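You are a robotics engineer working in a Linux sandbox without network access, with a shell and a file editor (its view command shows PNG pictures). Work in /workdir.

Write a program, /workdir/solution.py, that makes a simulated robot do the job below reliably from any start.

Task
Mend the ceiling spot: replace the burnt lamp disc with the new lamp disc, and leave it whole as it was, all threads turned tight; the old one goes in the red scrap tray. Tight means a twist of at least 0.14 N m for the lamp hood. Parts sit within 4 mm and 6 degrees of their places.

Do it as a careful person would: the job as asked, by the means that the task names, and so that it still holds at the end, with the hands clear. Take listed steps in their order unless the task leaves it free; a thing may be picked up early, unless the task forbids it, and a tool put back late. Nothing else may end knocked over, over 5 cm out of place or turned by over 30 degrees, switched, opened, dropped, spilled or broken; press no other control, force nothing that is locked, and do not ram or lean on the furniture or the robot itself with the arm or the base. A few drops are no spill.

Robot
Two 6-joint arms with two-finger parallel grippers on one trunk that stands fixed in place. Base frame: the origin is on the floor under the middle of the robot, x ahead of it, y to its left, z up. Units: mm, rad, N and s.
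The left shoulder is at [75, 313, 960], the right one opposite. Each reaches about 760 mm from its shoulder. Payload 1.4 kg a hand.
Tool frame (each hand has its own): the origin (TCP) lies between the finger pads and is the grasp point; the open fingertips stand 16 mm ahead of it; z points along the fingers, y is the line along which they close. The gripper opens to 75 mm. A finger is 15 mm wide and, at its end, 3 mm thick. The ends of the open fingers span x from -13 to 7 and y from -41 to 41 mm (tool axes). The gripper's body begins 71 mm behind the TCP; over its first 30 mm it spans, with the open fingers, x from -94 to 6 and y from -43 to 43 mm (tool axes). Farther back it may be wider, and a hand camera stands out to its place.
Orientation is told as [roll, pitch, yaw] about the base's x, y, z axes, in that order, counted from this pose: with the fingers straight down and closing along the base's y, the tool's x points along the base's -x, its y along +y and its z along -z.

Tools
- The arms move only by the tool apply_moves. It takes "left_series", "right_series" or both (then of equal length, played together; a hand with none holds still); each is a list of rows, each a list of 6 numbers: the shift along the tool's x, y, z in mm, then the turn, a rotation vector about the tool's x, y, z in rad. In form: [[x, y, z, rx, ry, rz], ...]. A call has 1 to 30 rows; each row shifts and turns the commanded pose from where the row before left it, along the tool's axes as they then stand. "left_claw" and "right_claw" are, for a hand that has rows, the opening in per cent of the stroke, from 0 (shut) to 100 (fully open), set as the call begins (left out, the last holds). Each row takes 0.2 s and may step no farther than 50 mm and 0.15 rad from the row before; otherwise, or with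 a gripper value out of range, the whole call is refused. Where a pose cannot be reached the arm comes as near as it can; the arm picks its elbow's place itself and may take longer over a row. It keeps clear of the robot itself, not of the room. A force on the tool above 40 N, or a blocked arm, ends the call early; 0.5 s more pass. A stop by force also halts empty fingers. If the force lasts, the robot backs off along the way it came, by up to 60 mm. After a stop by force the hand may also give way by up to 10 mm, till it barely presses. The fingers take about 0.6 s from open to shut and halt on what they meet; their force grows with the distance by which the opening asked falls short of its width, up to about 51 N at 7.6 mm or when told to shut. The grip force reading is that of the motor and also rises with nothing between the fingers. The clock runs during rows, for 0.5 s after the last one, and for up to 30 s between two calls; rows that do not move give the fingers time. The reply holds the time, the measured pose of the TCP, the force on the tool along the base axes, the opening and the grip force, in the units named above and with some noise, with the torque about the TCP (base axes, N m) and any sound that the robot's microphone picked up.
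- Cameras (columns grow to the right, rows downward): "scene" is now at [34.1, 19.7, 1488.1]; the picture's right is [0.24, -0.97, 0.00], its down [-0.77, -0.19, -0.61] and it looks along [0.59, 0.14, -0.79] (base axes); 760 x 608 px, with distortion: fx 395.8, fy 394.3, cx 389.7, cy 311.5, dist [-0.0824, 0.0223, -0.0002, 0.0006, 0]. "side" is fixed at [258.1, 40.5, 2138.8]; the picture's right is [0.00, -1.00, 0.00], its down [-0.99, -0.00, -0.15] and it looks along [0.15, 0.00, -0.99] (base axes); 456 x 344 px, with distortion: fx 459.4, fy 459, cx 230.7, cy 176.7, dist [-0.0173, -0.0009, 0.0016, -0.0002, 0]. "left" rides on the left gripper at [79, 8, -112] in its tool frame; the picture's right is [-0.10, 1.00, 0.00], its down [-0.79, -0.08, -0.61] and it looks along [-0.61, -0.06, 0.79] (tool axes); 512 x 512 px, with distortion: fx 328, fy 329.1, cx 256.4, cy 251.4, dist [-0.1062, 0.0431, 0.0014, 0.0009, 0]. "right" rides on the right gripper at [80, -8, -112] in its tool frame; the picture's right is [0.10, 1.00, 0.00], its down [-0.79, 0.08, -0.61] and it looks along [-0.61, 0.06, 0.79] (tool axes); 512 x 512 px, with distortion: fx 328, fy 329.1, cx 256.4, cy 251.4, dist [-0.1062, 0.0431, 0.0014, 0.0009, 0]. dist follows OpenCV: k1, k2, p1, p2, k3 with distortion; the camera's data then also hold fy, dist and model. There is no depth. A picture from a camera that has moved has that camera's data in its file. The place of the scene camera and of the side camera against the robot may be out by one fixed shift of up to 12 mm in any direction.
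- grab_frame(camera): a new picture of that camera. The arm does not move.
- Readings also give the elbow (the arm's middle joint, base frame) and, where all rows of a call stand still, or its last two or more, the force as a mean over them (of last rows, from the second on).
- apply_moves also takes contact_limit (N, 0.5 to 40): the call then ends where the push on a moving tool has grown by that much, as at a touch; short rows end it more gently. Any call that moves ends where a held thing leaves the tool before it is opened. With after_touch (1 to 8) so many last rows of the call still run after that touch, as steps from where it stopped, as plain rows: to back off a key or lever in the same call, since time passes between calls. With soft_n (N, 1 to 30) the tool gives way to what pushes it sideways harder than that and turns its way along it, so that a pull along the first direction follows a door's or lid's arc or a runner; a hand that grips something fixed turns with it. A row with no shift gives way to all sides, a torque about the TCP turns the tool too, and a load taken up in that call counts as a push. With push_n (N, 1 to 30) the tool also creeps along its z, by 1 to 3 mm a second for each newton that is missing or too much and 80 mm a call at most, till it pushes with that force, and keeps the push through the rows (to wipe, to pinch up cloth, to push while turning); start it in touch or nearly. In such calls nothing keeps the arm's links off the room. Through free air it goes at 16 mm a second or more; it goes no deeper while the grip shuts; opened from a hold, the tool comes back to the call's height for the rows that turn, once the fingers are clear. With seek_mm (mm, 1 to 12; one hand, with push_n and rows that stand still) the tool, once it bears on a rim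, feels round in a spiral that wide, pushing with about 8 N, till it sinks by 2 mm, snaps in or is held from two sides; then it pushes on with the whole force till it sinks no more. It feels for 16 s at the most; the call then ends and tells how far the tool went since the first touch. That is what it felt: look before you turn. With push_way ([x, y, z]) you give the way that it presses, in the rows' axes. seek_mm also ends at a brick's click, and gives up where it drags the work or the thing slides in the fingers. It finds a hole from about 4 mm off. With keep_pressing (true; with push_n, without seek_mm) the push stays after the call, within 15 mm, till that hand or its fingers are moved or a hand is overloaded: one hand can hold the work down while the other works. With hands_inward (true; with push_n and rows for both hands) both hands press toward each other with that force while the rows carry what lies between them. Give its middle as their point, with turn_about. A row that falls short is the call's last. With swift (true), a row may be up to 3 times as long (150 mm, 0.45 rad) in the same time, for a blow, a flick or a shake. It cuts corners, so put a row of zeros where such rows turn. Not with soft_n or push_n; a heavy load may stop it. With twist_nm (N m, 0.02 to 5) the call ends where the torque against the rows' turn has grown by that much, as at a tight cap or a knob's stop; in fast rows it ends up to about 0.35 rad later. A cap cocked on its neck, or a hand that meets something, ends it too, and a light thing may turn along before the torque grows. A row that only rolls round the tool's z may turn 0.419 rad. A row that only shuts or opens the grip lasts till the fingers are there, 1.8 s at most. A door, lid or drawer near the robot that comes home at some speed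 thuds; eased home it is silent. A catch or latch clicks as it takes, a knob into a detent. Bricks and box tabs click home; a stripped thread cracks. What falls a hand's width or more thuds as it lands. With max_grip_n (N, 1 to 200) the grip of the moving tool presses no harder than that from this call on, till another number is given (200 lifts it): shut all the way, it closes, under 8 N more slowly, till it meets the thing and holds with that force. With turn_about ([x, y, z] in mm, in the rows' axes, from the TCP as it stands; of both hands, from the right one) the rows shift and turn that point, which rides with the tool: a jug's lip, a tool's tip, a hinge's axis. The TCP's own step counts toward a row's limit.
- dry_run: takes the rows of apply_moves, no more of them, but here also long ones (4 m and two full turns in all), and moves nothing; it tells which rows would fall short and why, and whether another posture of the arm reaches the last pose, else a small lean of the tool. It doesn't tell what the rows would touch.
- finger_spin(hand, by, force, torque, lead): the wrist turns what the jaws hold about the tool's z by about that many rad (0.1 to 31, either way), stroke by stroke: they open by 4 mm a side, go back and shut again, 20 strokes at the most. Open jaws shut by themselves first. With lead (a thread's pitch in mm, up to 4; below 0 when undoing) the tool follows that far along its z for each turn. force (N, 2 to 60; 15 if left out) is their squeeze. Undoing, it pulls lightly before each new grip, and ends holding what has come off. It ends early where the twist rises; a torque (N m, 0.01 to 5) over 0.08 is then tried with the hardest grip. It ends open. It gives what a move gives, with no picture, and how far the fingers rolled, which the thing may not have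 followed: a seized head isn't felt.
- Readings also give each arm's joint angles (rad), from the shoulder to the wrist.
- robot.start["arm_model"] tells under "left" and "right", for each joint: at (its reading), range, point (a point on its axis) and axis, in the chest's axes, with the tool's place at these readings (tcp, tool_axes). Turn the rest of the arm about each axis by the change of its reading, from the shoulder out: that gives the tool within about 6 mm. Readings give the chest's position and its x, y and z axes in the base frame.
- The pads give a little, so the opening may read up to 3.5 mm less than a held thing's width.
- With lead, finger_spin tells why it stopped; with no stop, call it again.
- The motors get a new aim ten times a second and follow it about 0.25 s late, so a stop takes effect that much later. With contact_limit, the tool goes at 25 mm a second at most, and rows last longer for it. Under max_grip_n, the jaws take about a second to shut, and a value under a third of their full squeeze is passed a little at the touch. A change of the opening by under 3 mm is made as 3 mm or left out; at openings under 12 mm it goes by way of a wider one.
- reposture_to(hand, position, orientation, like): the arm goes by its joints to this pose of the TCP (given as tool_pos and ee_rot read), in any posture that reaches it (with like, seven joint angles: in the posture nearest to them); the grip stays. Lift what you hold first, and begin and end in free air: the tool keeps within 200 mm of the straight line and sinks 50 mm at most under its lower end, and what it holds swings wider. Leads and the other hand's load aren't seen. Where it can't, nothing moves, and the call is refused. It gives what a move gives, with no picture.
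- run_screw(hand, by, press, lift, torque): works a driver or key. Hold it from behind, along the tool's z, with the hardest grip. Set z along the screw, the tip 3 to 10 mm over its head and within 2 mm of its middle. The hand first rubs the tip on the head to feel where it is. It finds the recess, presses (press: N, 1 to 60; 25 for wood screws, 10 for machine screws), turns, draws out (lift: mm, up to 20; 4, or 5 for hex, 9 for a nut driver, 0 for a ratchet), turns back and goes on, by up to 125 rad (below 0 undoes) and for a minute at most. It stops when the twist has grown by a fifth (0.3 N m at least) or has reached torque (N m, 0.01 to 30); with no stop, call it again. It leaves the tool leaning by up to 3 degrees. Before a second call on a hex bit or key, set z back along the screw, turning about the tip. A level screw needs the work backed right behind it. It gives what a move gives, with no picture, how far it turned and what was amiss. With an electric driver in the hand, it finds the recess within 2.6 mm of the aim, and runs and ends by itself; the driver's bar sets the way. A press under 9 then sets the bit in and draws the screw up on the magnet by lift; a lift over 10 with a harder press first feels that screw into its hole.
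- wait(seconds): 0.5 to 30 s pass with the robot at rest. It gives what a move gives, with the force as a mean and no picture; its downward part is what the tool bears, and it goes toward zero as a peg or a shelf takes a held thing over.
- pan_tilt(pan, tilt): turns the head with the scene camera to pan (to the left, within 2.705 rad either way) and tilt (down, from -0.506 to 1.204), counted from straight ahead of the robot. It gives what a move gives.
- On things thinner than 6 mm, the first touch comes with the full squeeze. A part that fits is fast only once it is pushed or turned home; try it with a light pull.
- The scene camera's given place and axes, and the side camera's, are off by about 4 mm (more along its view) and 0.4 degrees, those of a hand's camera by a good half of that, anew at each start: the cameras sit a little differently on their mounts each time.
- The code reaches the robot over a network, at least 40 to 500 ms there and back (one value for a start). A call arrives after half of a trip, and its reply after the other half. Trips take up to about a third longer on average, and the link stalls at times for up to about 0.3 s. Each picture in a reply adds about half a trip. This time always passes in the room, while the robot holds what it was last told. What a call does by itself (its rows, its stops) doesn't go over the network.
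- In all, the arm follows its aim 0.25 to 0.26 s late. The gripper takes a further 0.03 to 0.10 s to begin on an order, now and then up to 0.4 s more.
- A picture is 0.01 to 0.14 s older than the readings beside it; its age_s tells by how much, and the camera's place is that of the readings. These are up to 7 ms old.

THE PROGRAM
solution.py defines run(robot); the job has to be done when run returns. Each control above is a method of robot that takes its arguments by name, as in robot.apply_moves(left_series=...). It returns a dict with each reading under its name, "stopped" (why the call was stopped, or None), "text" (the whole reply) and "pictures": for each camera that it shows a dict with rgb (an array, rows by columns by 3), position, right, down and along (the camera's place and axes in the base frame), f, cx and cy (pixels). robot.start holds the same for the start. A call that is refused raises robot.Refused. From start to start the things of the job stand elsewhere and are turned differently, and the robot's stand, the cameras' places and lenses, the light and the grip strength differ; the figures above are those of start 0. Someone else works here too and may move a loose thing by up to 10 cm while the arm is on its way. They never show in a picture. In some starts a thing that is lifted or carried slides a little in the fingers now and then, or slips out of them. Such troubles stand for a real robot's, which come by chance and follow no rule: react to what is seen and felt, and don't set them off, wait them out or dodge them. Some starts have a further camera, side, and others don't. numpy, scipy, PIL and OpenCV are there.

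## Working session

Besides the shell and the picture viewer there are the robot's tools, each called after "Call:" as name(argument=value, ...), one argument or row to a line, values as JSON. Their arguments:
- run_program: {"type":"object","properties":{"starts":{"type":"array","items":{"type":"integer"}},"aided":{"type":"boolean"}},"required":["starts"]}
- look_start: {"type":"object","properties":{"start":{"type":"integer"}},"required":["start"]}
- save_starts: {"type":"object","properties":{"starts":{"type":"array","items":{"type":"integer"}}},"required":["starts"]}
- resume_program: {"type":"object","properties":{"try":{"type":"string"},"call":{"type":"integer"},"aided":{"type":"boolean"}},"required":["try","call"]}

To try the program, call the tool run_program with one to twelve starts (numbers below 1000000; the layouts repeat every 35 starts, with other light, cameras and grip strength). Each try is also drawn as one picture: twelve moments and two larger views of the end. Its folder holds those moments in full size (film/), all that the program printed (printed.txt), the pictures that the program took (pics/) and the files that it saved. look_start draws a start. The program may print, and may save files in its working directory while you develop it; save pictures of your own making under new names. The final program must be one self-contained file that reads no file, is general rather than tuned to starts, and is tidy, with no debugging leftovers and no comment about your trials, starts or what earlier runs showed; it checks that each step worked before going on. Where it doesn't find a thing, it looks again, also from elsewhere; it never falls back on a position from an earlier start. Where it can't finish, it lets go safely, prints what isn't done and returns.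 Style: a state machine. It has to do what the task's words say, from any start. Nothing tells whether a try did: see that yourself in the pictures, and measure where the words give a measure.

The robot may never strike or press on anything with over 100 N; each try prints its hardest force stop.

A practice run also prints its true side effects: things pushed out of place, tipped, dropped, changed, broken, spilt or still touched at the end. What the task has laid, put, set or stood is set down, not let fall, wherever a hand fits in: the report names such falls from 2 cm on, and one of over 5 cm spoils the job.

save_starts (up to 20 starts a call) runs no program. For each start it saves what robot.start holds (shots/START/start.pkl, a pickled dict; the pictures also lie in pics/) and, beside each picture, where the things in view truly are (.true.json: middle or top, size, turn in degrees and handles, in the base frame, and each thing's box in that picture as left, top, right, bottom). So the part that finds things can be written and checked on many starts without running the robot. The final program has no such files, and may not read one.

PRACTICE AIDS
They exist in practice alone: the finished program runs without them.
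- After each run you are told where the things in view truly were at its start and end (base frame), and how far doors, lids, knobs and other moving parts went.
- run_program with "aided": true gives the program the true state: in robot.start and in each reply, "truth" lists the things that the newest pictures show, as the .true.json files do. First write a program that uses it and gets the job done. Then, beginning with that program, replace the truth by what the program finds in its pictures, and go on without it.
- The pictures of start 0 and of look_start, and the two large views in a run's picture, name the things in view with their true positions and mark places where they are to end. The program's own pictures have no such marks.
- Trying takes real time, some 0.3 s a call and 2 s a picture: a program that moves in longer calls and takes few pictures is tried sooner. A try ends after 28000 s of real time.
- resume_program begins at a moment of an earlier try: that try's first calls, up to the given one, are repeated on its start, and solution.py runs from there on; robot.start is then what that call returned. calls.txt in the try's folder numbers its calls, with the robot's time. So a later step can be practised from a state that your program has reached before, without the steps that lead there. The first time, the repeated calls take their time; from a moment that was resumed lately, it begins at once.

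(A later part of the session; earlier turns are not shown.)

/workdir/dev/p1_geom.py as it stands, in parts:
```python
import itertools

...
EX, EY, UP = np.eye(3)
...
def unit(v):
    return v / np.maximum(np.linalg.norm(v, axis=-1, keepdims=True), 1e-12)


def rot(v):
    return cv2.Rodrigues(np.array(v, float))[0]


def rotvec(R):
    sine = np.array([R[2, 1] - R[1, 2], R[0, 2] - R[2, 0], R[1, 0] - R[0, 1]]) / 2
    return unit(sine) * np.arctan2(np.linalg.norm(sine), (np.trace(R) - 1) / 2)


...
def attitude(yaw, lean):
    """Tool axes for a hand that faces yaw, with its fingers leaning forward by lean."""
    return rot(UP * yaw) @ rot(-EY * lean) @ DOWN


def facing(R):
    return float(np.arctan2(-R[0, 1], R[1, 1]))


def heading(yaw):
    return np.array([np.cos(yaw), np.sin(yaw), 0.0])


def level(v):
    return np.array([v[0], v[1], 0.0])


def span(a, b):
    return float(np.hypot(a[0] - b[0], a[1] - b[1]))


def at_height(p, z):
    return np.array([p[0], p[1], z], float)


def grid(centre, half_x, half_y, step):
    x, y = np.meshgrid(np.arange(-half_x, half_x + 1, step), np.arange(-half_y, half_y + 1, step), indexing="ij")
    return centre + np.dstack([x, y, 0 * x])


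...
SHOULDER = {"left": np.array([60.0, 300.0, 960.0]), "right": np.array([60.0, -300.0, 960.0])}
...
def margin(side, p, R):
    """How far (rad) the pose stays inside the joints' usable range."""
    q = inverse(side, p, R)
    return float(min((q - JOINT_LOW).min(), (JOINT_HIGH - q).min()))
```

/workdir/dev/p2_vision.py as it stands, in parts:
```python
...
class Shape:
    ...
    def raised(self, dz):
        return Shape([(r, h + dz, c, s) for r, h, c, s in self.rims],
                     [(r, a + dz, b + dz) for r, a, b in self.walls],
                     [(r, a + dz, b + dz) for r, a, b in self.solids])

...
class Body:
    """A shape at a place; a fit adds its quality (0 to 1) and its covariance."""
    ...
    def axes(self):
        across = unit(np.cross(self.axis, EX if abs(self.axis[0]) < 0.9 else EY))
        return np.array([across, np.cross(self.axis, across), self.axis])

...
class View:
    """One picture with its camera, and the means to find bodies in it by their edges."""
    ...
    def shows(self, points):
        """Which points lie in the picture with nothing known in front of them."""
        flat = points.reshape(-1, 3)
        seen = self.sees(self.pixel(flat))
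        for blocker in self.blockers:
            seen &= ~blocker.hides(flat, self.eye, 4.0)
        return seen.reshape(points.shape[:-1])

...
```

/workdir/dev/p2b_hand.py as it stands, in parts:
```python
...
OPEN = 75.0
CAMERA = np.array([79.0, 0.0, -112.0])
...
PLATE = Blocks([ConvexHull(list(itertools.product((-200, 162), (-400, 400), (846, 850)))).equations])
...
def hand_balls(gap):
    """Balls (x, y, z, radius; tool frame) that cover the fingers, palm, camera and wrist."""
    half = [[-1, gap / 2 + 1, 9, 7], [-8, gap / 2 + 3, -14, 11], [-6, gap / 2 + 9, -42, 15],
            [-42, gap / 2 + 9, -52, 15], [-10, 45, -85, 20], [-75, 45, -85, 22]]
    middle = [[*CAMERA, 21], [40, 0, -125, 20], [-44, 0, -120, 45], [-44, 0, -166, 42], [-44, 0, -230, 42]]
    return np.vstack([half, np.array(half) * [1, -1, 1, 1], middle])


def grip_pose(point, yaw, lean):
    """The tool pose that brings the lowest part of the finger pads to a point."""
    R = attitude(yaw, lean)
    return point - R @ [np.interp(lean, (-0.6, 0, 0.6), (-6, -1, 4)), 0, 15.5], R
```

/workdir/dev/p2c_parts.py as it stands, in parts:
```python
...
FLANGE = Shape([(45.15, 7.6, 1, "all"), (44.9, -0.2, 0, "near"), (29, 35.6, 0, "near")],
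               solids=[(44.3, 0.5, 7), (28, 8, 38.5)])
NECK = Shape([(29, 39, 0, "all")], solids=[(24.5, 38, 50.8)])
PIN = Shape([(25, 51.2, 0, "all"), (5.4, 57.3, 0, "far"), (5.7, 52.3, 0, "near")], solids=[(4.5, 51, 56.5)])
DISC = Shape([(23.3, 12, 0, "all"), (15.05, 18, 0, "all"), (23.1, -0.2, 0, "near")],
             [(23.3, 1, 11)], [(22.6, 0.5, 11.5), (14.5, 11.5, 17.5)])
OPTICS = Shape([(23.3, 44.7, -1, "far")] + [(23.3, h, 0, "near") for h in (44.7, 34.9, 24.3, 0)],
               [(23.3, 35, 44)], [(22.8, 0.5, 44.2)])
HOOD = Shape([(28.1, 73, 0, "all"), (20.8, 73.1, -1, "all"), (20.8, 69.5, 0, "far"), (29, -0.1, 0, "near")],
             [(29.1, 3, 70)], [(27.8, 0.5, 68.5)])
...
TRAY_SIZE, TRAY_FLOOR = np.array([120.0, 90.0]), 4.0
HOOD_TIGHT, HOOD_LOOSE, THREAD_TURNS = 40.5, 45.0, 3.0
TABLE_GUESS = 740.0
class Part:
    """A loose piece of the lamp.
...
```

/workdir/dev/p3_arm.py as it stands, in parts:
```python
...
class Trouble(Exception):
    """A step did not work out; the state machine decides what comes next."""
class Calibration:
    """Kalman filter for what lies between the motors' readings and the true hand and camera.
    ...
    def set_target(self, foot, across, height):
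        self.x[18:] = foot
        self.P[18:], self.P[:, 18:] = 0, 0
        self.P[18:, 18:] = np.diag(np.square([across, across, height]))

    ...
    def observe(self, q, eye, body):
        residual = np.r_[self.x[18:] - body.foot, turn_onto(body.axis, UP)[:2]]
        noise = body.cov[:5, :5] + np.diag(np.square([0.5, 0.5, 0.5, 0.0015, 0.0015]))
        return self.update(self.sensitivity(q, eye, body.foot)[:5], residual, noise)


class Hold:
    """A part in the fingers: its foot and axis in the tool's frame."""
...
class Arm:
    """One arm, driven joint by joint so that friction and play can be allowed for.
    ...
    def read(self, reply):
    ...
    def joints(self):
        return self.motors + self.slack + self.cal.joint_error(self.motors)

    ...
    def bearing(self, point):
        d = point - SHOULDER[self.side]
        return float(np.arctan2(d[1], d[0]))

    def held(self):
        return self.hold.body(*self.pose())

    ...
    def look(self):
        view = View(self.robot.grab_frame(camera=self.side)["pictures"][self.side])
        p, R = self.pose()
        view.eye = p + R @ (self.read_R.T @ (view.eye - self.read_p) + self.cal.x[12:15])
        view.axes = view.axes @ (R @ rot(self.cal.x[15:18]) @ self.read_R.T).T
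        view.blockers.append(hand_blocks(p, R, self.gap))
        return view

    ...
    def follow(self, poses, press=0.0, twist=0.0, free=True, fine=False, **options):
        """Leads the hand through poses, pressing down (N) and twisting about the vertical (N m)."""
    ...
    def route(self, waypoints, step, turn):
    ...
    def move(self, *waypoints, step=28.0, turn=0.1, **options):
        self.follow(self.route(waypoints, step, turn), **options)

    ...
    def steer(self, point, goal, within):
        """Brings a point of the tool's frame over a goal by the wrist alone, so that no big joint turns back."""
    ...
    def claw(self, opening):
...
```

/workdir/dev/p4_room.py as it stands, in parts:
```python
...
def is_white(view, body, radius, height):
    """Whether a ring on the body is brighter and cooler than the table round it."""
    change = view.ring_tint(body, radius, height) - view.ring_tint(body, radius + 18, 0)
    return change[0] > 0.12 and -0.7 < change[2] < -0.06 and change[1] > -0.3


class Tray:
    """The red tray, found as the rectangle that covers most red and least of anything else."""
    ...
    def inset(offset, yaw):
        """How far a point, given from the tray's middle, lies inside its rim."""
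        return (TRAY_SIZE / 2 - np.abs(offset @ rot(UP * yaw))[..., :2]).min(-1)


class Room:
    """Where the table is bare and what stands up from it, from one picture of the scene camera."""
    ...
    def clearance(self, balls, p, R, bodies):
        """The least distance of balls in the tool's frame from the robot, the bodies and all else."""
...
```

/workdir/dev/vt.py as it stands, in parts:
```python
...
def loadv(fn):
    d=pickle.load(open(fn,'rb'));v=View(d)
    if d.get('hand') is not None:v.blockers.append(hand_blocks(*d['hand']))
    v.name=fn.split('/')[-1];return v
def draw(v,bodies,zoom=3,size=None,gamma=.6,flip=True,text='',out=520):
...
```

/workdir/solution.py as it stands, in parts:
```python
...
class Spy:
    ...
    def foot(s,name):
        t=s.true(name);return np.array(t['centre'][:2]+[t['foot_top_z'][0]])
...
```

```bash
cd /workdir/dev
cat > p5_plan.py <<'E'
# ---------------------------------------------------------------- planning

LEANS = (0.26, 0.4, 0.1, 0.55, -0.05, 0.68, -0.2, 0.8, -0.35, -0.5)
TURNS = sorted(np.arange(-8, 9) * 0.2, key=abs)
HOVER = 22.0

Carry = namedtuple("Carry", "cost arm lean yaw_from yaw_to goal")
Sweep = namedtuple("Sweep", "cost arm lean yaw low high")


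class Site:
    """Where a part is taken or left: its foot there, the headroom it needs, and what belongs to the place."""

    def __init__(self, kind, foot, rise, own=None, long_side=None, turns=TURNS):
        self.kind, self.foot, self.rise, self.own = kind, foot, rise, own
        self.long_side, self.turns, self.stances = long_side, turns, {}


class Planner:
    """Chooses arms, hand attitudes, free places and paths that keep clear of everything."""

    def __init__(self, room, arms, bodies):
        self.room, self.arms, self.bodies = room, arms, bodies

    def others(self, *own):
        return [body for body in self.bodies if body not in own]

    def strain(self, arm, p, R, balls, bodies):
        """0 for a pose with room to spare, more near a limit, infinite beyond one."""
        spare = margin(arm.side, p, R)
        gap = self.room.clearance(balls, p, R, bodies) if spare > 0 else 0
        return max(0, 1 - spare / 0.15) ** 2 + 2 * max(0, 1 - gap / 25) ** 2 if gap > 3 else np.inf

    def stance(self, arm, part, site, lean):
        """The cost and yaw of the best way to hold a part at a site with this arm and lean."""
        if (arm, lean) not in site.stances:
            balls, bodies, best = hand_balls(OPEN), self.others(site.own), (np.inf, 0.0)
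            for turn in site.turns:
                yaw = arm.bearing(site.foot) + turn
                cost = 0.4 * turn**2 + (0 if site.long_side is None else 0.5 * np.cos(yaw - site.long_side) ** 2)
                p, R = grip_pose(site.foot + part.grip * UP, yaw, lean)
                for height in (site.rise, 0, site.rise / 2):
                    cost += self.strain(arm, p + height * UP, R, balls, bodies) / 2 if cost < best[0] else 0
                best = min(best, (cost, yaw))
            site.stances[arm, lean] = best
        return site.stances[arm, lean]

    def direct(self, part, start, goal, arms):
        best = Carry(np.inf, None, 0, 0, 0, goal)
        for arm, lean in itertools.product(arms, LEANS):
            cost = 4 * (lean - LEANS[0]) ** 2 + 0.5 * (not arm.calibrated)
            if cost < best.cost:
                first, yaw_from = self.stance(arm, part, start, lean)
                second, yaw_to = self.stance(arm, part, goal, lean) if cost + first < best.cost else (np.inf, 0)
                if cost + first + second < best.cost:
                    best = Carry(cost + first + second, arm, lean, yaw_from, yaw_to, goal)
        return best

    def free_sites(self, part, near):
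        """Bare places on the table with their costs, the roomy and near ones first."""
        points, bare = self.room.points[::3, ::3], self.room.bare[::3, ::3] - part.width / 2
        reach = np.min([np.linalg.norm((points - s)[..., :2], axis=-1) for s in SHOULDER.values()], 0)
        usable = (bare > 14) & (reach < 600)
        points = points[usable]
        costs = 3 * (1 - bare[usable] / 55).clip(0) ** 2 + np.linalg.norm((points - near)[:, :2], axis=1) / 400
        taken = []
        for k in costs.argsort():
            if all(span(points[k], other) > 30 for other in taken):
                taken.append(points[k])
                yield costs[k], Site("table", points[k], part.height - part.grip + HOVER, turns=(0, -0.5, 0.5, -1, 1))

    def carry(self, part, start, goal=None, arms=None):
        """The next carry toward goal: straight there, or to a free place if it has to change hands or grip."""
        arms = arms or self.arms
        best = self.direct(part, start, goal, arms) if goal else Carry(np.inf, None, 0, 0, 0, None)
        for cost, site in self.free_sites(part, (start.foot + (goal or start).foot) / 2):
            cost += 1.5 if goal else 0
            if cost >= best.cost:
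                break
            leg = self.direct(part, start, site, arms)
            if goal and cost + leg.cost < best.cost:
                cost += self.direct(part, site, goal, self.arms).cost
            if cost + leg.cost < best.cost:
                best = leg._replace(cost=cost + leg.cost)
        if best.arm is None:
            raise Trouble("no arm can carry the %s" % part.name)
        return best

    def sweep(self, part, site):
        """The arm, lean and range of yaw for turning a part about its axis."""
        best, balls, bodies = Sweep(np.inf, None, 0, 0, 0, 0), hand_balls(OPEN), self.others(site.own)
        for arm, lean in itertools.product(self.arms, LEANS):
            cost, yaw = self.stance(arm, part, site, lean)
            cost += 4 * (lean - LEANS[0]) ** 2 + 0.5 * (not arm.calibrated)
            if cost >= best.cost:
                continue
            ends = []
            for step in (-0.1, 0.1):
                end = yaw
                while abs(end + step - arm.bearing(site.foot)) < 1.35 and self.strain(
                        arm, *grip_pose(site.foot + part.grip * UP, end + step, lean), balls, bodies) < 1:
                    end += step
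                ends.append(end)
            cost += 2.6 / max(ends[1] - ends[0], 1e-3) - 1
            if cost < best.cost and ends[1] - ends[0] > 0.7:
                best = Sweep(cost, arm, lean, yaw, *ends)
        if best.arm is None:
            raise Trouble("no arm can turn the %s" % part.name)
        return best

    def vantage(self, arm, point, turn, lean, distances=(200, 240, 290, 350)):
        """A pose from which the hand's camera sees a point past the fingers, or None."""
        R = attitude(arm.bearing(point) + turn, lean)
        for distance, angle in itertools.product(distances, (0.4, 0.7)):
            p = point - R @ (CAMERA + distance * np.array([-np.sin(angle), 0, np.cos(angle)]))
            if p[2] > point[2] + 50 and self.strain(arm, p, R, hand_balls(OPEN), self.bodies) < 0.6:
                return p, R
        return None

    def path(self, arm, goal_p, goal_R):
        """Waypoints to a pose: the shortest way round or over what stands between."""
        (p, R), balls, best = arm.pose(), arm.balls(), (np.inf, None)
        half = rot(UP * (facing(goal_R) - facing(R)) / 2)
        middle_R = rot(rotvec(half.T @ goal_R @ (half @ R).T) / 2) @ half @ R
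        ends = [(margin(arm.side, *pose), self.room.clearance(balls, *pose, self.bodies))
                for pose in ((p, R), (goal_p, goal_R))]
        least_spare, least_gap = np.minimum(np.min(ends, 0) - [0.02, 3], [0, 5])
        top = max(p[2], goal_p[2])
        for height, pull in itertools.product(((p[2] + goal_p[2]) / 2, top, top + 40, top + 90, top + 140),
                                              (0, 50, 110, -50)):
            waypoints = [(at_height(q, height) - pull * unit(level(q - SHOULDER[arm.side])), turned)
                         for q, turned in ((p, R), ((p + goal_p) / 2, middle_R), (goal_p, goal_R))
                         if q[2] < height - 1 or turned is middle_R] + [(goal_p, goal_R)]
            poses = arm.route(waypoints, 20, 0.15)
            cost = np.linalg.norm(np.diff([p] + [q for q, _ in waypoints], axis=0), axis=1).sum() / 100
            for pose in poses:
                if cost < best[0]:
                    gap = self.room.clearance(balls, *pose, self.bodies)
                    blocked = gap < least_gap or margin(arm.side, *pose) < least_spare
                    cost += np.inf if blocked else 2 * max(0, 1 - gap / 30) ** 2
            if cost < best[0]:
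                best = (cost, waypoints)
        if best[1] is None:
            raise Trouble("no clear path for the %s arm" % arm.side)
        return best[1]


E
cat > p6_job.py <<'E'
# ---------------------------------------------------------------- the job

PARK_YAW = {"left": 0.45, "right": 0.0}
HEAD_POSES = ((0.15, 1.0), (0.7, 0.9), (-0.45, 0.9))
TOUR = ((0, 0.3), (0, 0.05), (-0.9, 0.1), (-0.8, 0.5), (-0.4, 0.7), (0, 0.55), (0.4, 0.7), (0.8, 0.5), (0.9, 0.1))
GOOD_FIT = 0.45
MOST_TROUBLES = 14


class Job:
    """The state machine. Each state is a method that returns the next state."""

    def __init__(self, robot):
        self.robot = robot
        self.arms = [Arm(robot, side) for side in SHOULDER]
        self.burnt = Part("burnt disc", DISC, 46.6, 18, 3, 52, [58])
        self.new = Part("new disc", DISC, 46.6, 18, 3, 52, [58])
        self.optics = Part("reflector with lens and louvre", OPTICS, 46.6, 45, 5, 64, [70])
        self.hood = Part("hood", HOOD, 58, 73, 40, HOOD_TIGHT, [109, 52])
        self.mounted = [self.burnt, self.optics, self.hood]
        self.wanted = [self.new, self.optics, self.hood]
        self.thread, self.tight, self.scrapped, self.crooked = 2 * np.pi * THREAD_TURNS, False, False, False
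        self.table, self.scene_shift, self.seen_close = TABLE_GUESS, np.zeros(3), False
        self.spot = self.tray = self.overview = self.planner = None
        self.missing, self.troubles = set(), 0

    def run(self):
        state = self.survey
        while state:
            try:
                state = state()
            except (Trouble, self.robot.Refused) as trouble:
                print("Trouble in %s: %s" % (state.__name__, trouble))
                self.troubles += 1
                state = self.recover if self.troubles < MOST_TROUBLES else self.give_up

    # ------------------------------------------------------------ states

    def survey(self):
        self.park()
        self.overview = None
        self.missing = {"spot", "tray", *self.loose_parts()}
        for pan, tilt in HEAD_POSES:
            self.robot.pan_tilt(pan=pan, tilt=tilt)
            view = View(self.robot.grab_frame(camera="scene")["pictures"]["scene"])
            view.eye += self.scene_shift
            view.blockers.append(PLATE)
            if "spot" in self.missing and self.find_spot(view):
                self.overview = view
            if self.overview:
                self.find_things(view, np.array([430, 60, self.table]), 430)
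            if not self.missing:
                break
        if not self.overview:
            raise Trouble("the spot is not in sight")
        self.map_room()
        return self.search if self.missing else self.decide

    def search(self):
        """Looks with the hands' cameras for what the head could not see."""
        places = [thing.body.foot for thing in self.missing if isinstance(thing, Part) and thing.body]
        places += [self.spot.foot] + list(grid(np.array([400, 60, self.table]), 150, 200, 150).reshape(-1, 3))
        for place in places:
            arm = min(self.arms, key=lambda a: span(place, SHOULDER[a.side]) - 100 * a.calibrated)
            poses = (self.planner.vantage(arm, place, turn, lean, (300, 360))
                     for lean in (0.1, 0.35, -0.2, 0.6) for turn in (0, 0.7, -0.7))
            pose = next((pose for pose in poses if pose), None)
            if pose:
                self.park(but=arm)
                self.travel(arm, pose)
                view = arm.look()
                view.blockers += [PLATE, self.spot]
                self.find_things(view, place, 190)
                self.map_room()
            if not self.missing:
                self.park()
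                return self.decide
        raise Trouble("not found: " + ", ".join(getattr(thing, "name", thing) for thing in self.missing))

    def decide(self):
        if not any(arm.calibrated for arm in self.arms):
            return self.learn_arm
        if self.crooked or self.mounted != self.wanted[:len(self.mounted)]:
            return self.unscrew if self.thread > 0 else self.take_off
        if not self.scrapped:
            return self.scrap
        if self.mounted != self.wanted:
            return self.put_on
        return self.finish if self.tight else self.tighten

    def learn_arm(self):
        arm = self.planner.sweep(self.hood, self.site_of(self.hood)).arm
        self.calibrate(arm, self.spot, 12, 4)
        self.table = arm.cal.x[20]
        self.place_spot(arm.cal.x[18:], close=True)
        return self.survey

    def unscrew(self):
        sweep = self.reach_hood()
        arm, press = sweep.arm, 22
        while self.thread > 0:
            self.grip_hood(sweep, sweep.low)
            if press > 10:
                self.turn_hood(sweep, sweep.low + 0.3, self.lean_on(arm, press))
                press = 10
            self.turn_hood(sweep, sweep.high, press)
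            self.release_hood(sweep)
            self.thread -= (sweep.high - sweep.low) * 0.92
            self.hood.seat = self.hood_height()
        self.thread, self.tight = 0, False
        self.withdraw(sweep)
        return self.survey

    def take_off(self):
        part = self.mounted[-1]
        self.carry(part, self.tray_site() if part is self.burnt else None)
        return self.survey

    def scrap(self):
        self.carry(self.burnt, self.tray_site())
        return self.survey

    def put_on(self):
        part = self.wanted[len(self.mounted)]
        self.carry(part, self.base_site(part))
        return self.survey

    def tighten(self):
        sweep = self.reach_hood()
        arm = sweep.arm
        for _ in range(int(26 / (sweep.high - sweep.low)) + 1):
            self.grip_hood(sweep, sweep.high)
            snug = self.turn_hood(sweep, sweep.low, 14, twist_nm=0.12)
            self.thread += sweep.high - facing(arm.pose()[1])
            self.hood.seat = self.hood_height()
            self.release_hood(sweep)
            if snug and self.pull_tight(sweep):
                self.tight = True
                break
        self.withdraw(sweep)
        offset, height, tilt = self.measure_top(arm.look())
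        if not self.tight or height > HOOD_TIGHT + 2 or tilt > 0.07:
            self.tight, self.crooked = False, True
            raise Trouble("the hood has not screwed down")
        return self.survey

    def finish(self):
        print("Done: the new disc is in, the hood is tight and the burnt disc lies in the tray.")
        return None

    def recover(self):
        for arm in self.arms:
            if arm.hold:
                return self.give_up
            if arm.pose()[0][2] < self.table + 200:
                arm.claw(OPEN)
                arm.rise(50)
        return self.survey

    def give_up(self):
        print("Not done.")
        return None

    # ------------------------------------------------------------ what is where

    def loose_parts(self):
        return [part for part in (self.new, self.burnt, self.optics, self.hood)
                if part not in self.mounted and not (part is self.burnt and self.scrapped)]

    def stack(self, parts):
        """The shape of the base with these parts on it."""
        if self.hood in parts:
            return FLANGE + HOOD.raised(self.hood.seat)
        return sum((part.shape.raised(part.seat) for part in parts), FLANGE + NECK) if parts else FLANGE + NECK + PIN

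    def hood_height(self):
        return float(np.interp(self.thread, (0, 2 * np.pi * THREAD_TURNS), (HOOD_LOOSE, HOOD_TIGHT)))

    def place_spot(self, foot, close=False):
        self.spot = Body(self.stack(self.mounted), at_height(foot, self.table))
        self.seen_close = close

    def find_spot(self, view):
        """Finds the spot with the scene camera, and shifts that camera to agree with the hand's."""
        shape = self.stack(self.mounted)
        body = self.spot and view.find(Body(shape, self.spot.foot), 22, (15, 3, 0.01))
        if body and body.quality > 0.55 and self.seen_close:
            view.eye += self.spot.foot - body.foot
            self.scene_shift += self.spot.foot - body.foot
            body = self.spot
        elif not body or body.quality <= 0.55:
            body = view.search(shape, np.array([430, 60, self.table]), 430, lambda v, b: is_white(v, b, 38, 7.6))
            if not body or body.quality < 0.5:
                return False
        self.place_spot(body.foot)
        self.missing.discard("spot")
        return True

    def find_things(self, view, centre, reach):
        """Finds the missing parts and the tray in a picture: where they were, or else anywhere near centre."""
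        view.blockers += [self.spot] + [part.body for part in self.loose_parts() if part not in self.missing]
        parts = sorted((part for part in self.loose_parts() if part in self.missing), key=lambda p: -p.height)
        for anywhere, part in itertools.product((False, True), parts):
            body = None
            if part in self.missing and anywhere:
                body = view.search(part.shape, centre, reach, lambda v, b: self.looks_like(part, v, b))
            elif part in self.missing and part.body:
                body = view.find(Body(part.shape, part.body.foot), 10, (8, 3, 0.01))
            if body and body.quality > GOOD_FIT and self.looks_like(part, view, body):
                part.body = Body(part.shape, at_height(body.foot, self.table))
                view.blockers.append(part.body)
                self.missing.discard(part)
        if "tray" in self.missing:
            tray = Tray(view, centre, reach - 70)
            if tray.body.quality > 0.6:
                self.tray = tray
                self.missing.discard("tray")

    def looks_like(self, part, view, body):
        if part is self.new:
            return is_white(view, body, 19, 12)
        return view.shows(body.point(part.height)[None])[0]

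    def map_room(self):
        bodies = [self.spot] + [part.body for part in self.loose_parts() if part not in self.missing]
        bodies += [] if "tray" in self.missing else [self.tray.body]
        self.planner = Planner(Room(self.overview, self.spot.foot, bodies), self.arms, bodies)

    def base_site(self, part):
        rise = max(part.height - part.grip + HOVER, part.entries[0] + 10 - part.seat)
        return Site("base", self.spot.point(part.seat), rise, self.planner.bodies[0])

    def tray_site(self):
        return Site("tray", self.tray.body.point(TRAY_FLOOR), 45, self.tray.body, self.tray.yaw)

    def site_of(self, part):
        if part in self.mounted:
            return self.base_site(part)
        return Site("table", part.body.foot, part.height - part.grip + HOVER, part.body)

    # ------------------------------------------------------------ looking closely

    def calibrate(self, arm, target, across, height):
        """Learns where the hand truly is by looking at a standing body from several sides."""
        arm.cal, sightings = Calibration(arm.side), 0
        arm.cal.set_target(target.foot, across, height)
        for turn, lean in TOUR:
            pose = self.planner.vantage(arm, target.point(target.shape.solids[-1][2] / 2), turn, lean)
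            if pose:
                self.travel(arm, pose)
                view = arm.look()
                view.blockers += self.planner.others(target) + [PLATE]
                body = view.find(Body(target.shape, arm.cal.x[18:]), 20 if sightings else 45, (20, 20, 0.08))
                sightings += body.quality > 0.5 and arm.cal.observe(arm.joints(), view.eye, body)
        if sightings < 3:
            raise Trouble("the %s hand's camera has lost sight of its target" % arm.side)
        arm.calibrated = True

    def see_base(self, view, parts, reach):
        body = view.find(Body(self.stack(parts), self.spot.foot), reach, (reach, 3, 0.006))
        if body.quality < GOOD_FIT:
            raise Trouble("the spot is not where it was")
        self.place_spot(body.foot, close=True)
        return body

    def see_part(self, arm, part, reach):
        """Where a standing or mounted part is, by the hand's camera."""
        view = arm.look()
        if part in self.mounted:
            base = self.see_base(view, self.mounted, reach)
            return Body(part.shape, base.point(part.seat), base.axis)
        body = view.find(part.body, reach, (reach, 3, 0.006))
        if body.quality < GOOD_FIT:
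            raise Trouble("the %s is not where it was" % part.name)
        part.body = Body(part.shape, at_height(body.foot, self.table))
        return body

    def see_hold(self, arm):
        """Checks how the part sits in the fingers; gives the picture, with the part as a blocker."""
        view, part = arm.look(), arm.hold.part
        body = view.find(arm.held(), 10, (5, 5, 0.06))
        if abs(arm.gap - part.width) > 3.5 or body.quality < GOOD_FIT:
            raise Trouble("the %s is not in the fingers as it should be" % part.name)
        arm.hold = Hold(part, body, *arm.pose())
        view.blockers.append(body)
        return view

    def measure_top(self, view):
        """The top part's offset from the base's axis, its height over the base's foot, and its tilt."""
        part = self.mounted[-1]
        top = view.find(Body(part.shape, self.spot.point(part.seat)), 8, (5, 5, 0.08))
        if top.quality < GOOD_FIT:
            raise Trouble("the %s is not seen on the base" % part.name)
        view.blockers.append(top)
        base = self.see_base(view, self.mounted[:-1], 6)
        height = (top.foot - base.foot) @ base.axis
        return span(top.foot, base.point(height)), height, np.linalg.norm(np.cross(top.axis, base.axis))

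    # ------------------------------------------------------------ moving and carrying

    def travel(self, arm, pose):
        arm.move(*self.planner.path(arm, *pose))

    def park(self, but=None):
        for arm in self.arms:
            yaw = PARK_YAW[arm.side]
            pose = SHOULDER[arm.side] + 210 * heading(yaw) + 45 * UP, attitude(yaw, 0.1)
            if arm is not but and np.linalg.norm(arm.pose()[0] - pose[0]) > 25:
                arm.move(*(self.planner.path(arm, *pose) if self.planner else [pose]), step=42, turn=0.13)

    def approach(self, arm, part, yaw, lean):
        """Brings the open fingers down round a part."""
        if not arm.calibrated:
            self.calibrate(arm, self.planner.bodies[0] if part in self.mounted else part.body, 3, 1)
        if arm.gap < OPEN - 3:
            arm.claw(OPEN)
        self.travel(arm, grip_pose(self.site_of(part).foot + (part.height + HOVER) * UP, yaw, lean))
        body = self.see_part(arm, part, 22)
        arm.move(grip_pose(body.point(part.height + 6), yaw, lean), grip_pose(body.point(part.grip + 1), yaw, lean), step=9)
        for _ in range(4):
            p, R = grip_pose(self.see_part(arm, part, 6).point(part.grip), yaw, lean)
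            excess = arm.pose()[0][2] - p[2]
            if -1.2 < excess < 2.2:
                break
            if excess < 0:
                arm.rise(9)
            arm.move((p + 0.5 * UP, R), step=4)
        arm.steer(np.zeros(3), p, 1.0)

    def carry(self, part, goal):
        start = self.site_of(part)
        plan = self.planner.carry(part, start, goal)
        self.pick(plan.arm, part, start, plan.yaw_from, plan.lean)
        deliver = {"table": self.set_down, "tray": self.lay_in_tray, "base": self.mount}[plan.goal.kind]
        deliver(plan.arm, plan.goal, attitude(plan.yaw_to, plan.lean))

    def pick(self, arm, part, site, yaw, lean):
        self.approach(arm, part, yaw, lean)
        arm.claw(0)
        if abs(arm.gap - part.width + 0.7) > 2.2:
            raise Trouble("the fingers have not closed on the %s" % part.name)
        arm.hold = Hold(part, self.see_part(arm, part, 5), *arm.pose())
        p, R = arm.pose()
        if part in self.mounted:
            arm.move((p + 10 * UP, R), step=4)
            view = self.see_hold(arm)
            base = view.find(Body(self.stack(self.mounted[:-1]), self.spot.point(4)), 8, (5, 8, 0.03))
            if base.foot[2] > self.table + 4:
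                raise Trouble("the base comes up with the %s" % part.name)
            arm.move((p + (part.entries[0] + 10 - part.seat) * UP, R), step=9)
            self.mounted.pop()
            self.crooked = False
            self.place_spot(self.spot.foot, self.seen_close)
            self.planner.bodies[0] = self.spot
        else:
            arm.move((p + 25 * UP, R), step=8)
            self.planner.bodies.remove(site.own)
        part.body = None

    def touch_down(self, arm, foot, R):
        """Lowers the held part till it stands at foot."""
        arm.move(arm.hold.pose(foot + 8 * UP, R), step=9)
        for depth in (2.5, 6, 10):
            arm.move(arm.hold.pose(foot - depth * UP, R), step=3, free=False)
            height = arm.held().foot[2] - foot[2]
            if height > 5:
                raise Trouble("something is in the way of the %s" % arm.hold.part.name)
            if height > 1.2 - depth:
                break

    def let_go(self, arm, opening, rise):
        arm.hold = None
        arm.claw(opening)
        arm.rise(rise)

    def set_down(self, arm, site, R):
        part = arm.hold.part
        self.travel(arm, arm.hold.pose(site.foot + 25 * UP, R))
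        self.see_hold(arm)
        self.touch_down(arm, site.foot, R)
        part.body = Body(part.shape, at_height(arm.held().foot, self.table))
        self.planner.bodies.append(part.body)
        self.let_go(arm, OPEN, site.rise)

    def lay_in_tray(self, arm, site, R):
        self.travel(arm, arm.hold.pose(site.foot + site.rise * UP, R))
        tray = Tray(self.see_hold(arm), self.tray.body.foot, 30)
        if tray.body.quality < 0.3 or span(tray.body.foot, site.foot) > 18:
            raise Trouble("the tray is not where it was")
        self.touch_down(arm, (site.foot + tray.body.point(TRAY_FLOOR)) / 2, R)
        self.burnt.body = Body(DISC, arm.held().foot)
        self.let_go(arm, self.burnt.width + 9, site.rise)
        body = arm.look().find(self.burnt.body, 8, (5, 3, 0.05))
        self.scrapped = body.quality > GOOD_FIT and Tray.inset(body.foot - tray.body.foot, tray.yaw) > 22

    def mount(self, arm, site, R):
        """Lines the held part up with the base by sight, and lowers it on; lifts and tries again if it lands high."""
        part = arm.hold.part
        self.travel(arm, arm.hold.pose(self.spot.point(part.entries[0] + 16), R))
        self.see_base(self.see_hold(arm), self.mounted, 22)
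        for attempt in range(6):
            aside = min(attempt // 2, 1) * 1.2 * heading(np.pi / 2 * attempt)
            if all(self.enter(arm, R, entry, depth, aside) for entry, depth in
                   zip(part.entries, [entry + 10 for entry in part.entries[1:]] + [part.seat])):
                break
            arm.rise(max(part.entries[0] + 12 - (arm.held().foot[2] - self.table), 6), step=7)
        else:
            raise Trouble("the %s does not go on" % part.name)
        self.mounted.append(part)
        self.let_go(arm, OPEN, part.height - part.grip + HOVER)
        offset, height, tilt = self.measure_top(arm.look())
        self.planner.bodies[0] = self.spot
        if offset > 3 or abs(height - part.seat) > 2.5 or tilt > 0.08:
            self.crooked = True
            raise Trouble("the %s sits crooked" % part.name)

    def enter(self, arm, R, entry, depth, aside):
        """Slips the held part over an edge at height entry and on down to depth. Tells whether it got there."""
        arm.move(arm.hold.pose(self.spot.point(entry + 3.5), R), step=4)
        for _ in range(3):
            base = self.see_base(self.see_hold(arm), self.mounted, 6)
            if span(arm.held().foot, base.point(entry) + aside) < 0.7:
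                break
            arm.steer(arm.hold.foot, base.point(entry) + aside, 0.5)
        (p, R), height = arm.pose(), arm.held().foot[2] - base.foot[2]
        last = depth - (1.5 if depth == arm.hold.part.seat else 0)
        for stage in [s for s in (entry - 8, entry - 22) if s > last + 3] + [last]:
            arm.move((p + (stage - height) * UP, R), step=3 if stage > entry - 12 else 6, free=False)
            if arm.held().foot[2] - base.foot[2] > max(stage, depth) + 2.8:
                return False
        return True

    # ------------------------------------------------------------ the hood's thread

    def reach_hood(self):
        sweep = self.planner.sweep(self.hood, self.site_of(self.hood))
        self.approach(sweep.arm, self.hood, sweep.yaw, sweep.lean)
        return sweep

    def arc(self, sweep, yaw):
        """Poses that take the hand round the hood's axis, from where it faces now to yaw."""
        start = facing(sweep.arm.pose()[1])
        point = self.spot.point(self.hood.seat + self.hood.grip)
        return [grip_pose(point, a, sweep.lean) for a in np.linspace(start, yaw, int(abs(yaw - start) / 0.12) + 2)[1:]]

    def grip_hood(self, sweep, yaw):
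        arm = sweep.arm
        arm.follow(self.arc(sweep, yaw))
        self.see_part(arm, self.hood, 7)
        arm.steer(np.zeros(3), self.arc(sweep, yaw)[-1][0], 1.2)
        arm.claw(0)
        if abs(arm.gap - self.hood.width) > 3.5:
            raise Trouble("the fingers have not closed on the hood")

    def lean_on(self, arm, press):
        """Presses the held hood down, so that the table holds the base; gives the force that the arm allows."""
        arm.follow([arm.pose()] * 2, press=14)
        return min(press, 14 + 32 - np.linalg.norm(arm.force))

    def turn_hood(self, sweep, yaw, press, **options):
        """Turns the held hood to yaw while pressing down. Tells whether the twist stopped it."""
        poses = self.arc(sweep, yaw)
        try:
            sweep.arm.follow([sweep.arm.pose()] * 2 + poses, press=press, **options)
        except Trouble as trouble:
            if "twist" not in str(trouble):
                raise
            return True
        return False

    def release_hood(self, sweep):
        sweep.arm.follow(self.arc(sweep, facing(sweep.arm.pose()[1])), free=False)
        sweep.arm.claw(OPEN)

    def pull_tight(self, sweep):
        """Turns the hood on in small steps under a firm press; tells whether the twist shows it tight."""
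        arm, yaw = sweep.arm, min(sweep.yaw + 0.25, sweep.high)
        self.grip_hood(sweep, yaw)
        press, twist = self.lean_on(arm, 24), 0
        for step in range(1, 10):
            self.turn_hood(sweep, yaw - 0.05 * step, press)
            twist = max(twist, arm.torque[2])
            if twist > 0.3:
                break
        self.release_hood(sweep)
        return twist > 0.24

    def withdraw(self, sweep):
        sweep.arm.follow(self.arc(sweep, sweep.yaw))
        sweep.arm.rise(self.hood.height - self.hood.grip + HOVER)


def run(robot):
    Job(robot).run()
E
sed -i 's/^import itertools$/import itertools\nfrom collections import namedtuple/' p1_geom.py
cat > devtools.py <<'E'


# ======== development only
import pickle,time,sys,traceback
np.set_printoptions(precision=2,suppress=True,linewidth=190)
_print=print;_log=open('log.txt','w')
def log(*a): _print(*a,file=_log,flush=True)
def print(*a): _print('#%d'%SPY.n,*a);log('#%d'%SPY.n,*a)
class Spy:
    def __init__(s,robot):
        s._r=robot;s.start=robot.start;s.Refused=robot.Refused;s.truth=robot.start.get('truth');s.n=0;s.last=robot.start;s.pics=0;s.seen={}
    def __getattr__(s,name):
        def f(**kw):
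            r=getattr(s._r,name)(**kw);s.n+=1;s.pics+=name=='grab_frame'
            if 'truth' in r:
                s.truth=r['truth']
                if name=='grab_frame':s.tell()
            if 'clock' in r:s.last=r
            extra=[l for l in r['text'].split('\n') if not l.startswith(('left_','right_','chest','head','clock','left joints','right joints','taken'))]
            if extra:log('  !',s.n,name,extra)
            return r
        return f
    def tell(s):
        out=[]
        for t in s.truth or []:
            if any(w in t['name'] for w in('lamp','reflector','lens','louvre','tray')):
                v=np.array(t.get('centre',t.get('top'))+[t['yaw'],t.get('tilt',0)]);n=t['name'].replace('spot lamp ','').replace('lamp ','')
                if n not in s.seen or np.abs(v-s.seen[n]).max()>0:out.append('%s %d %d %d y%d t%d'%(n,*v))
                s.seen[n]=v
        if out:log('    T',s.n,' | '.join(out))
def brief(x):
    if isinstance(x,Body):return 'B%s ax%s q%.2f'%(x.foot.round(1),(x.axis[:2]*100).round(1),x.quality)
    if isinstance(x,Part):return x.name[:9]
    if isinstance(x,Arm):return x.side
    if isinstance(x,Site):return '%s%s'%(x.kind,x.foot.round())
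    if isinstance(x,(float,np.floating)):return '%.2f'%x
    if isinstance(x,(tuple,list)):return '('+' '.join(brief(y) for y in x)+')'
    if isinstance(x,np.ndarray):return str(x) if x.ndim==1 else ''
    if isinstance(x,(View,Shape)) or callable(x):return ''
    return str(x)
def trace(cls,name,args=True,after=None,indent='  '):
    f=getattr(cls,name)
    def g(self,*a,**k):
        try:r=f(self,*a,**k)
        except Trouble as e:
            log(indent+name,SPY.n,'TROUBLE',e);raise
        log(indent+name,SPY.n,brief(a) if args else '',k or '','->',brief(r),after(self,*a) if after else '');return r
    g.__name__=name;setattr(cls,name,g)
def state(name):
    f=getattr(Job,name)
    def g(self):
        log('==',name,SPY.n,'t=%.0f'%SPY.last['clock'])
        if name!='survey' and name!='decide':
            rb=self.robot;self.robot=None
            for a in self.arms:a.robot=None
            pl=self.planner;ov=self.overview;self.planner=self.overview=None
            try:pickle.dump(self,open('job%d.pkl'%SPY.n,'wb'))
            except Exception as e:log('no pickle',e)
            self.robot=rb;self.planner=pl;self.overview=ov
            for a in self.arms:a.robot=rb
        return f(self)
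    g.__name__=name;setattr(Job,name,g)
_look=Arm.look
def look(self):
    v=_look(self);b=v.blockers[0];v.name='v%03d'%SPY.n
    pickle.dump(dict(jpg=cv2.imencode('.png',v.rgb)[1],position=v.eye,right=v.axes[0],down=v.axes[1],along=v.axes[2],f=v.focal[0],fy=v.focal[1],cx=v.centre[0],cy=v.centre[1],dist=v.dist,hand=(b.p,b.R,self.gap),truth=SPY.truth),open(v.name+'.pkl','wb'));return v
Arm.look=look
_find=View.find
def find(self,guess,reach,spread):
    b=_find(self,guess,reach,spread)
    if sys._getframe(1).f_code.co_name not in('search','<listcomp>'):log('      find',SPY.n,sys._getframe(1).f_code.co_name,'r%d'%reach,brief(b),'d',(b.foot-guess.foot).round(1))
    return b
View.find=find
for n in STATES:state(n)
trace(View,'search',indent='      ');trace(Planner,'carry');trace(Planner,'sweep')
trace(Job,'calibrate',after=lambda s,a,*_:'%s %s %s band %s'%((a.cal.x[:12]*1000).round(),a.cal.x[12:15],a.cal.x[18:],(a.band*1000).round()))
trace(Job,'measure_top');trace(Job,'enter',after=lambda s,a,*_:'foot %s F%s'%(a.held().foot-s.spot.foot,a.force))
trace(Job,'touch_down',args=False,after=lambda s,a,f,R:'%s F%s'%(a.held().foot-f,a.force))
trace(Job,'turn_hood',args=False,after=lambda s,w,y,p:'yaw %.2f/%.2f press %.0f F%s T%.2f'%(facing(w.arm.pose()[1]),y,p,w.arm.force,w.arm.torque[2]))
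trace(Job,'lean_on',after=lambda s,a,p:a.force)
trace(Job,'see_hold',args=False,indent='    ',after=lambda s,a:'%s %s gap %.1f'%(a.hold.foot,a.hold.axis*100,a.gap))
trace(Arm,'steer',args=False,indent='    ',after=lambda a,pt,g,w:'miss %s'%(a.pose()[0]+a.pose()[1]@pt-g))
trace(Arm,'claw',indent='    ',after=lambda a,o:'gap %.1f'%a.gap)
trace(Tray,'__init__',args=False,indent='      tray',after=lambda t,*a:'%s yaw %.0f'%(brief(t.body),np.degrees(t.yaw)))
_run=run
def run(robot):
    global SPY
    SPY=Spy(robot);t=time.process_time()
    try:_run(SPY)
    except Exception:print(traceback.format_exc())
    print('end clock %.0f pics %d cpu %.0f'%(SPY.last['clock'],SPY.pics,time.process_time()-t))
E
sed -i "s/^for n in STATES:state(n)/for n in 'survey search learn_arm unscrew take_off scrap put_on tighten finish recover give_up'.split():state(n)/" devtools.py
cat > build.sh <<'E'
#!/bin/bash
# build.sh [final]
cd /workdir/dev; P="p1_geom.py p2_vision.py p2b_hand.py p2c_parts.py p3_arm.py p4_room.py p5_plan.py p6_job.py"
if [ "$1" = final ]; then cat $P > ../solution.py; else cat $P devtools.py $1 > ../solution.py; fi; python3 -m py_compile ../solution.py
E
cat > off.sh <<'E'
#!/bin/bash
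cd /workdir/dev; cat p1_geom.py p2_vision.py p2b_hand.py p2c_parts.py p3_arm.py p4_room.py p5_plan.py p6_job.py vt.py $1 > /tmp/off_$$.py; shift; python3 /tmp/off_$$.py "$@"; rm /tmp/off_$$.py
E
python3 - <<'E'
s=open('vt.py').read()
s=s.replace("d=pickle.load(open(fn,'rb'));v=View(d)","d=pickle.load(open(fn,'rb'))\n    if 'jpg' in d:d['rgb']=cv2.imdecode(d['jpg'],1)\n    v=View(d);v.truth=d.get('truth')")
open('vt.py','w').write(s)
E
./build.sh; df -h /workdir | tail -1
```

```text
/dev/vda        252G  2.0G   80G   3% /
```

Call:
run_program(
  starts=[1],
  aided=true,
)

```text
start 1: the program ran to its end; ended at 259 s after 143 calls; force stops 0; side effects: spot burnt is still touched; picture: runs/022_start1/film.png
truly, at the start (base frame, mm): spot lamp base middle [350.0, 112.0, 769.0], turned -92.0 degrees; new lamp disc middle [260.0, 262.0, 749.0], turned -88.0 degrees; frosted lens middle [350.0, 112.0, 830.0], turned -92.0 degrees; louvre middle [350.0, 112.0, 841.0], turned -92.0 degrees; lamp hood middle [350.0, 112.0, 817.0], turned -92.0 degrees; red scrap tray top [474.0, -7.0, 744.0], turned -45.0 degrees; leaflet middle [468.0, 379.0, 873.0], turned -27.0 degrees; scrap tray middle [474.0, -7.0, 751.0], turned -45.0 degrees
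truly, at the end (base frame, mm): spot lamp base middle [351.0, 109.0, 769.0], turned -89.0 degrees; new lamp disc middle [260.0, 262.0, 749.0], turned -88.0 degrees; reflector middle [516.0, 155.0, 752.0], turned -73.0 degrees; frosted lens middle [516.0, 155.0, 766.0], turned -73.0 degrees; louvre middle [515.0, 155.0, 777.0], turned -73.0 degrees; lamp hood middle [368.0, 241.0, 776.0], turned 39.0 degrees; burnt lamp disc middle [480.0, -6.0, 796.0], turned -58.0 degrees; red scrap tray top [474.0, -7.0, 744.0], turned -45.0 degrees; scrap tray middle [474.0, -7.0, 751.0], turned -45.0 degrees; leaflet middle [468.0, 379.0, 873.0], turned -27.0 degrees; lamp carton middle [834.0, 212.0, 805.0], turned -55.0 degrees
#143 Trouble in take_off: the tray is not where it was
#143 Not done.
#143 end clock 259 pics 42 cpu 9
```

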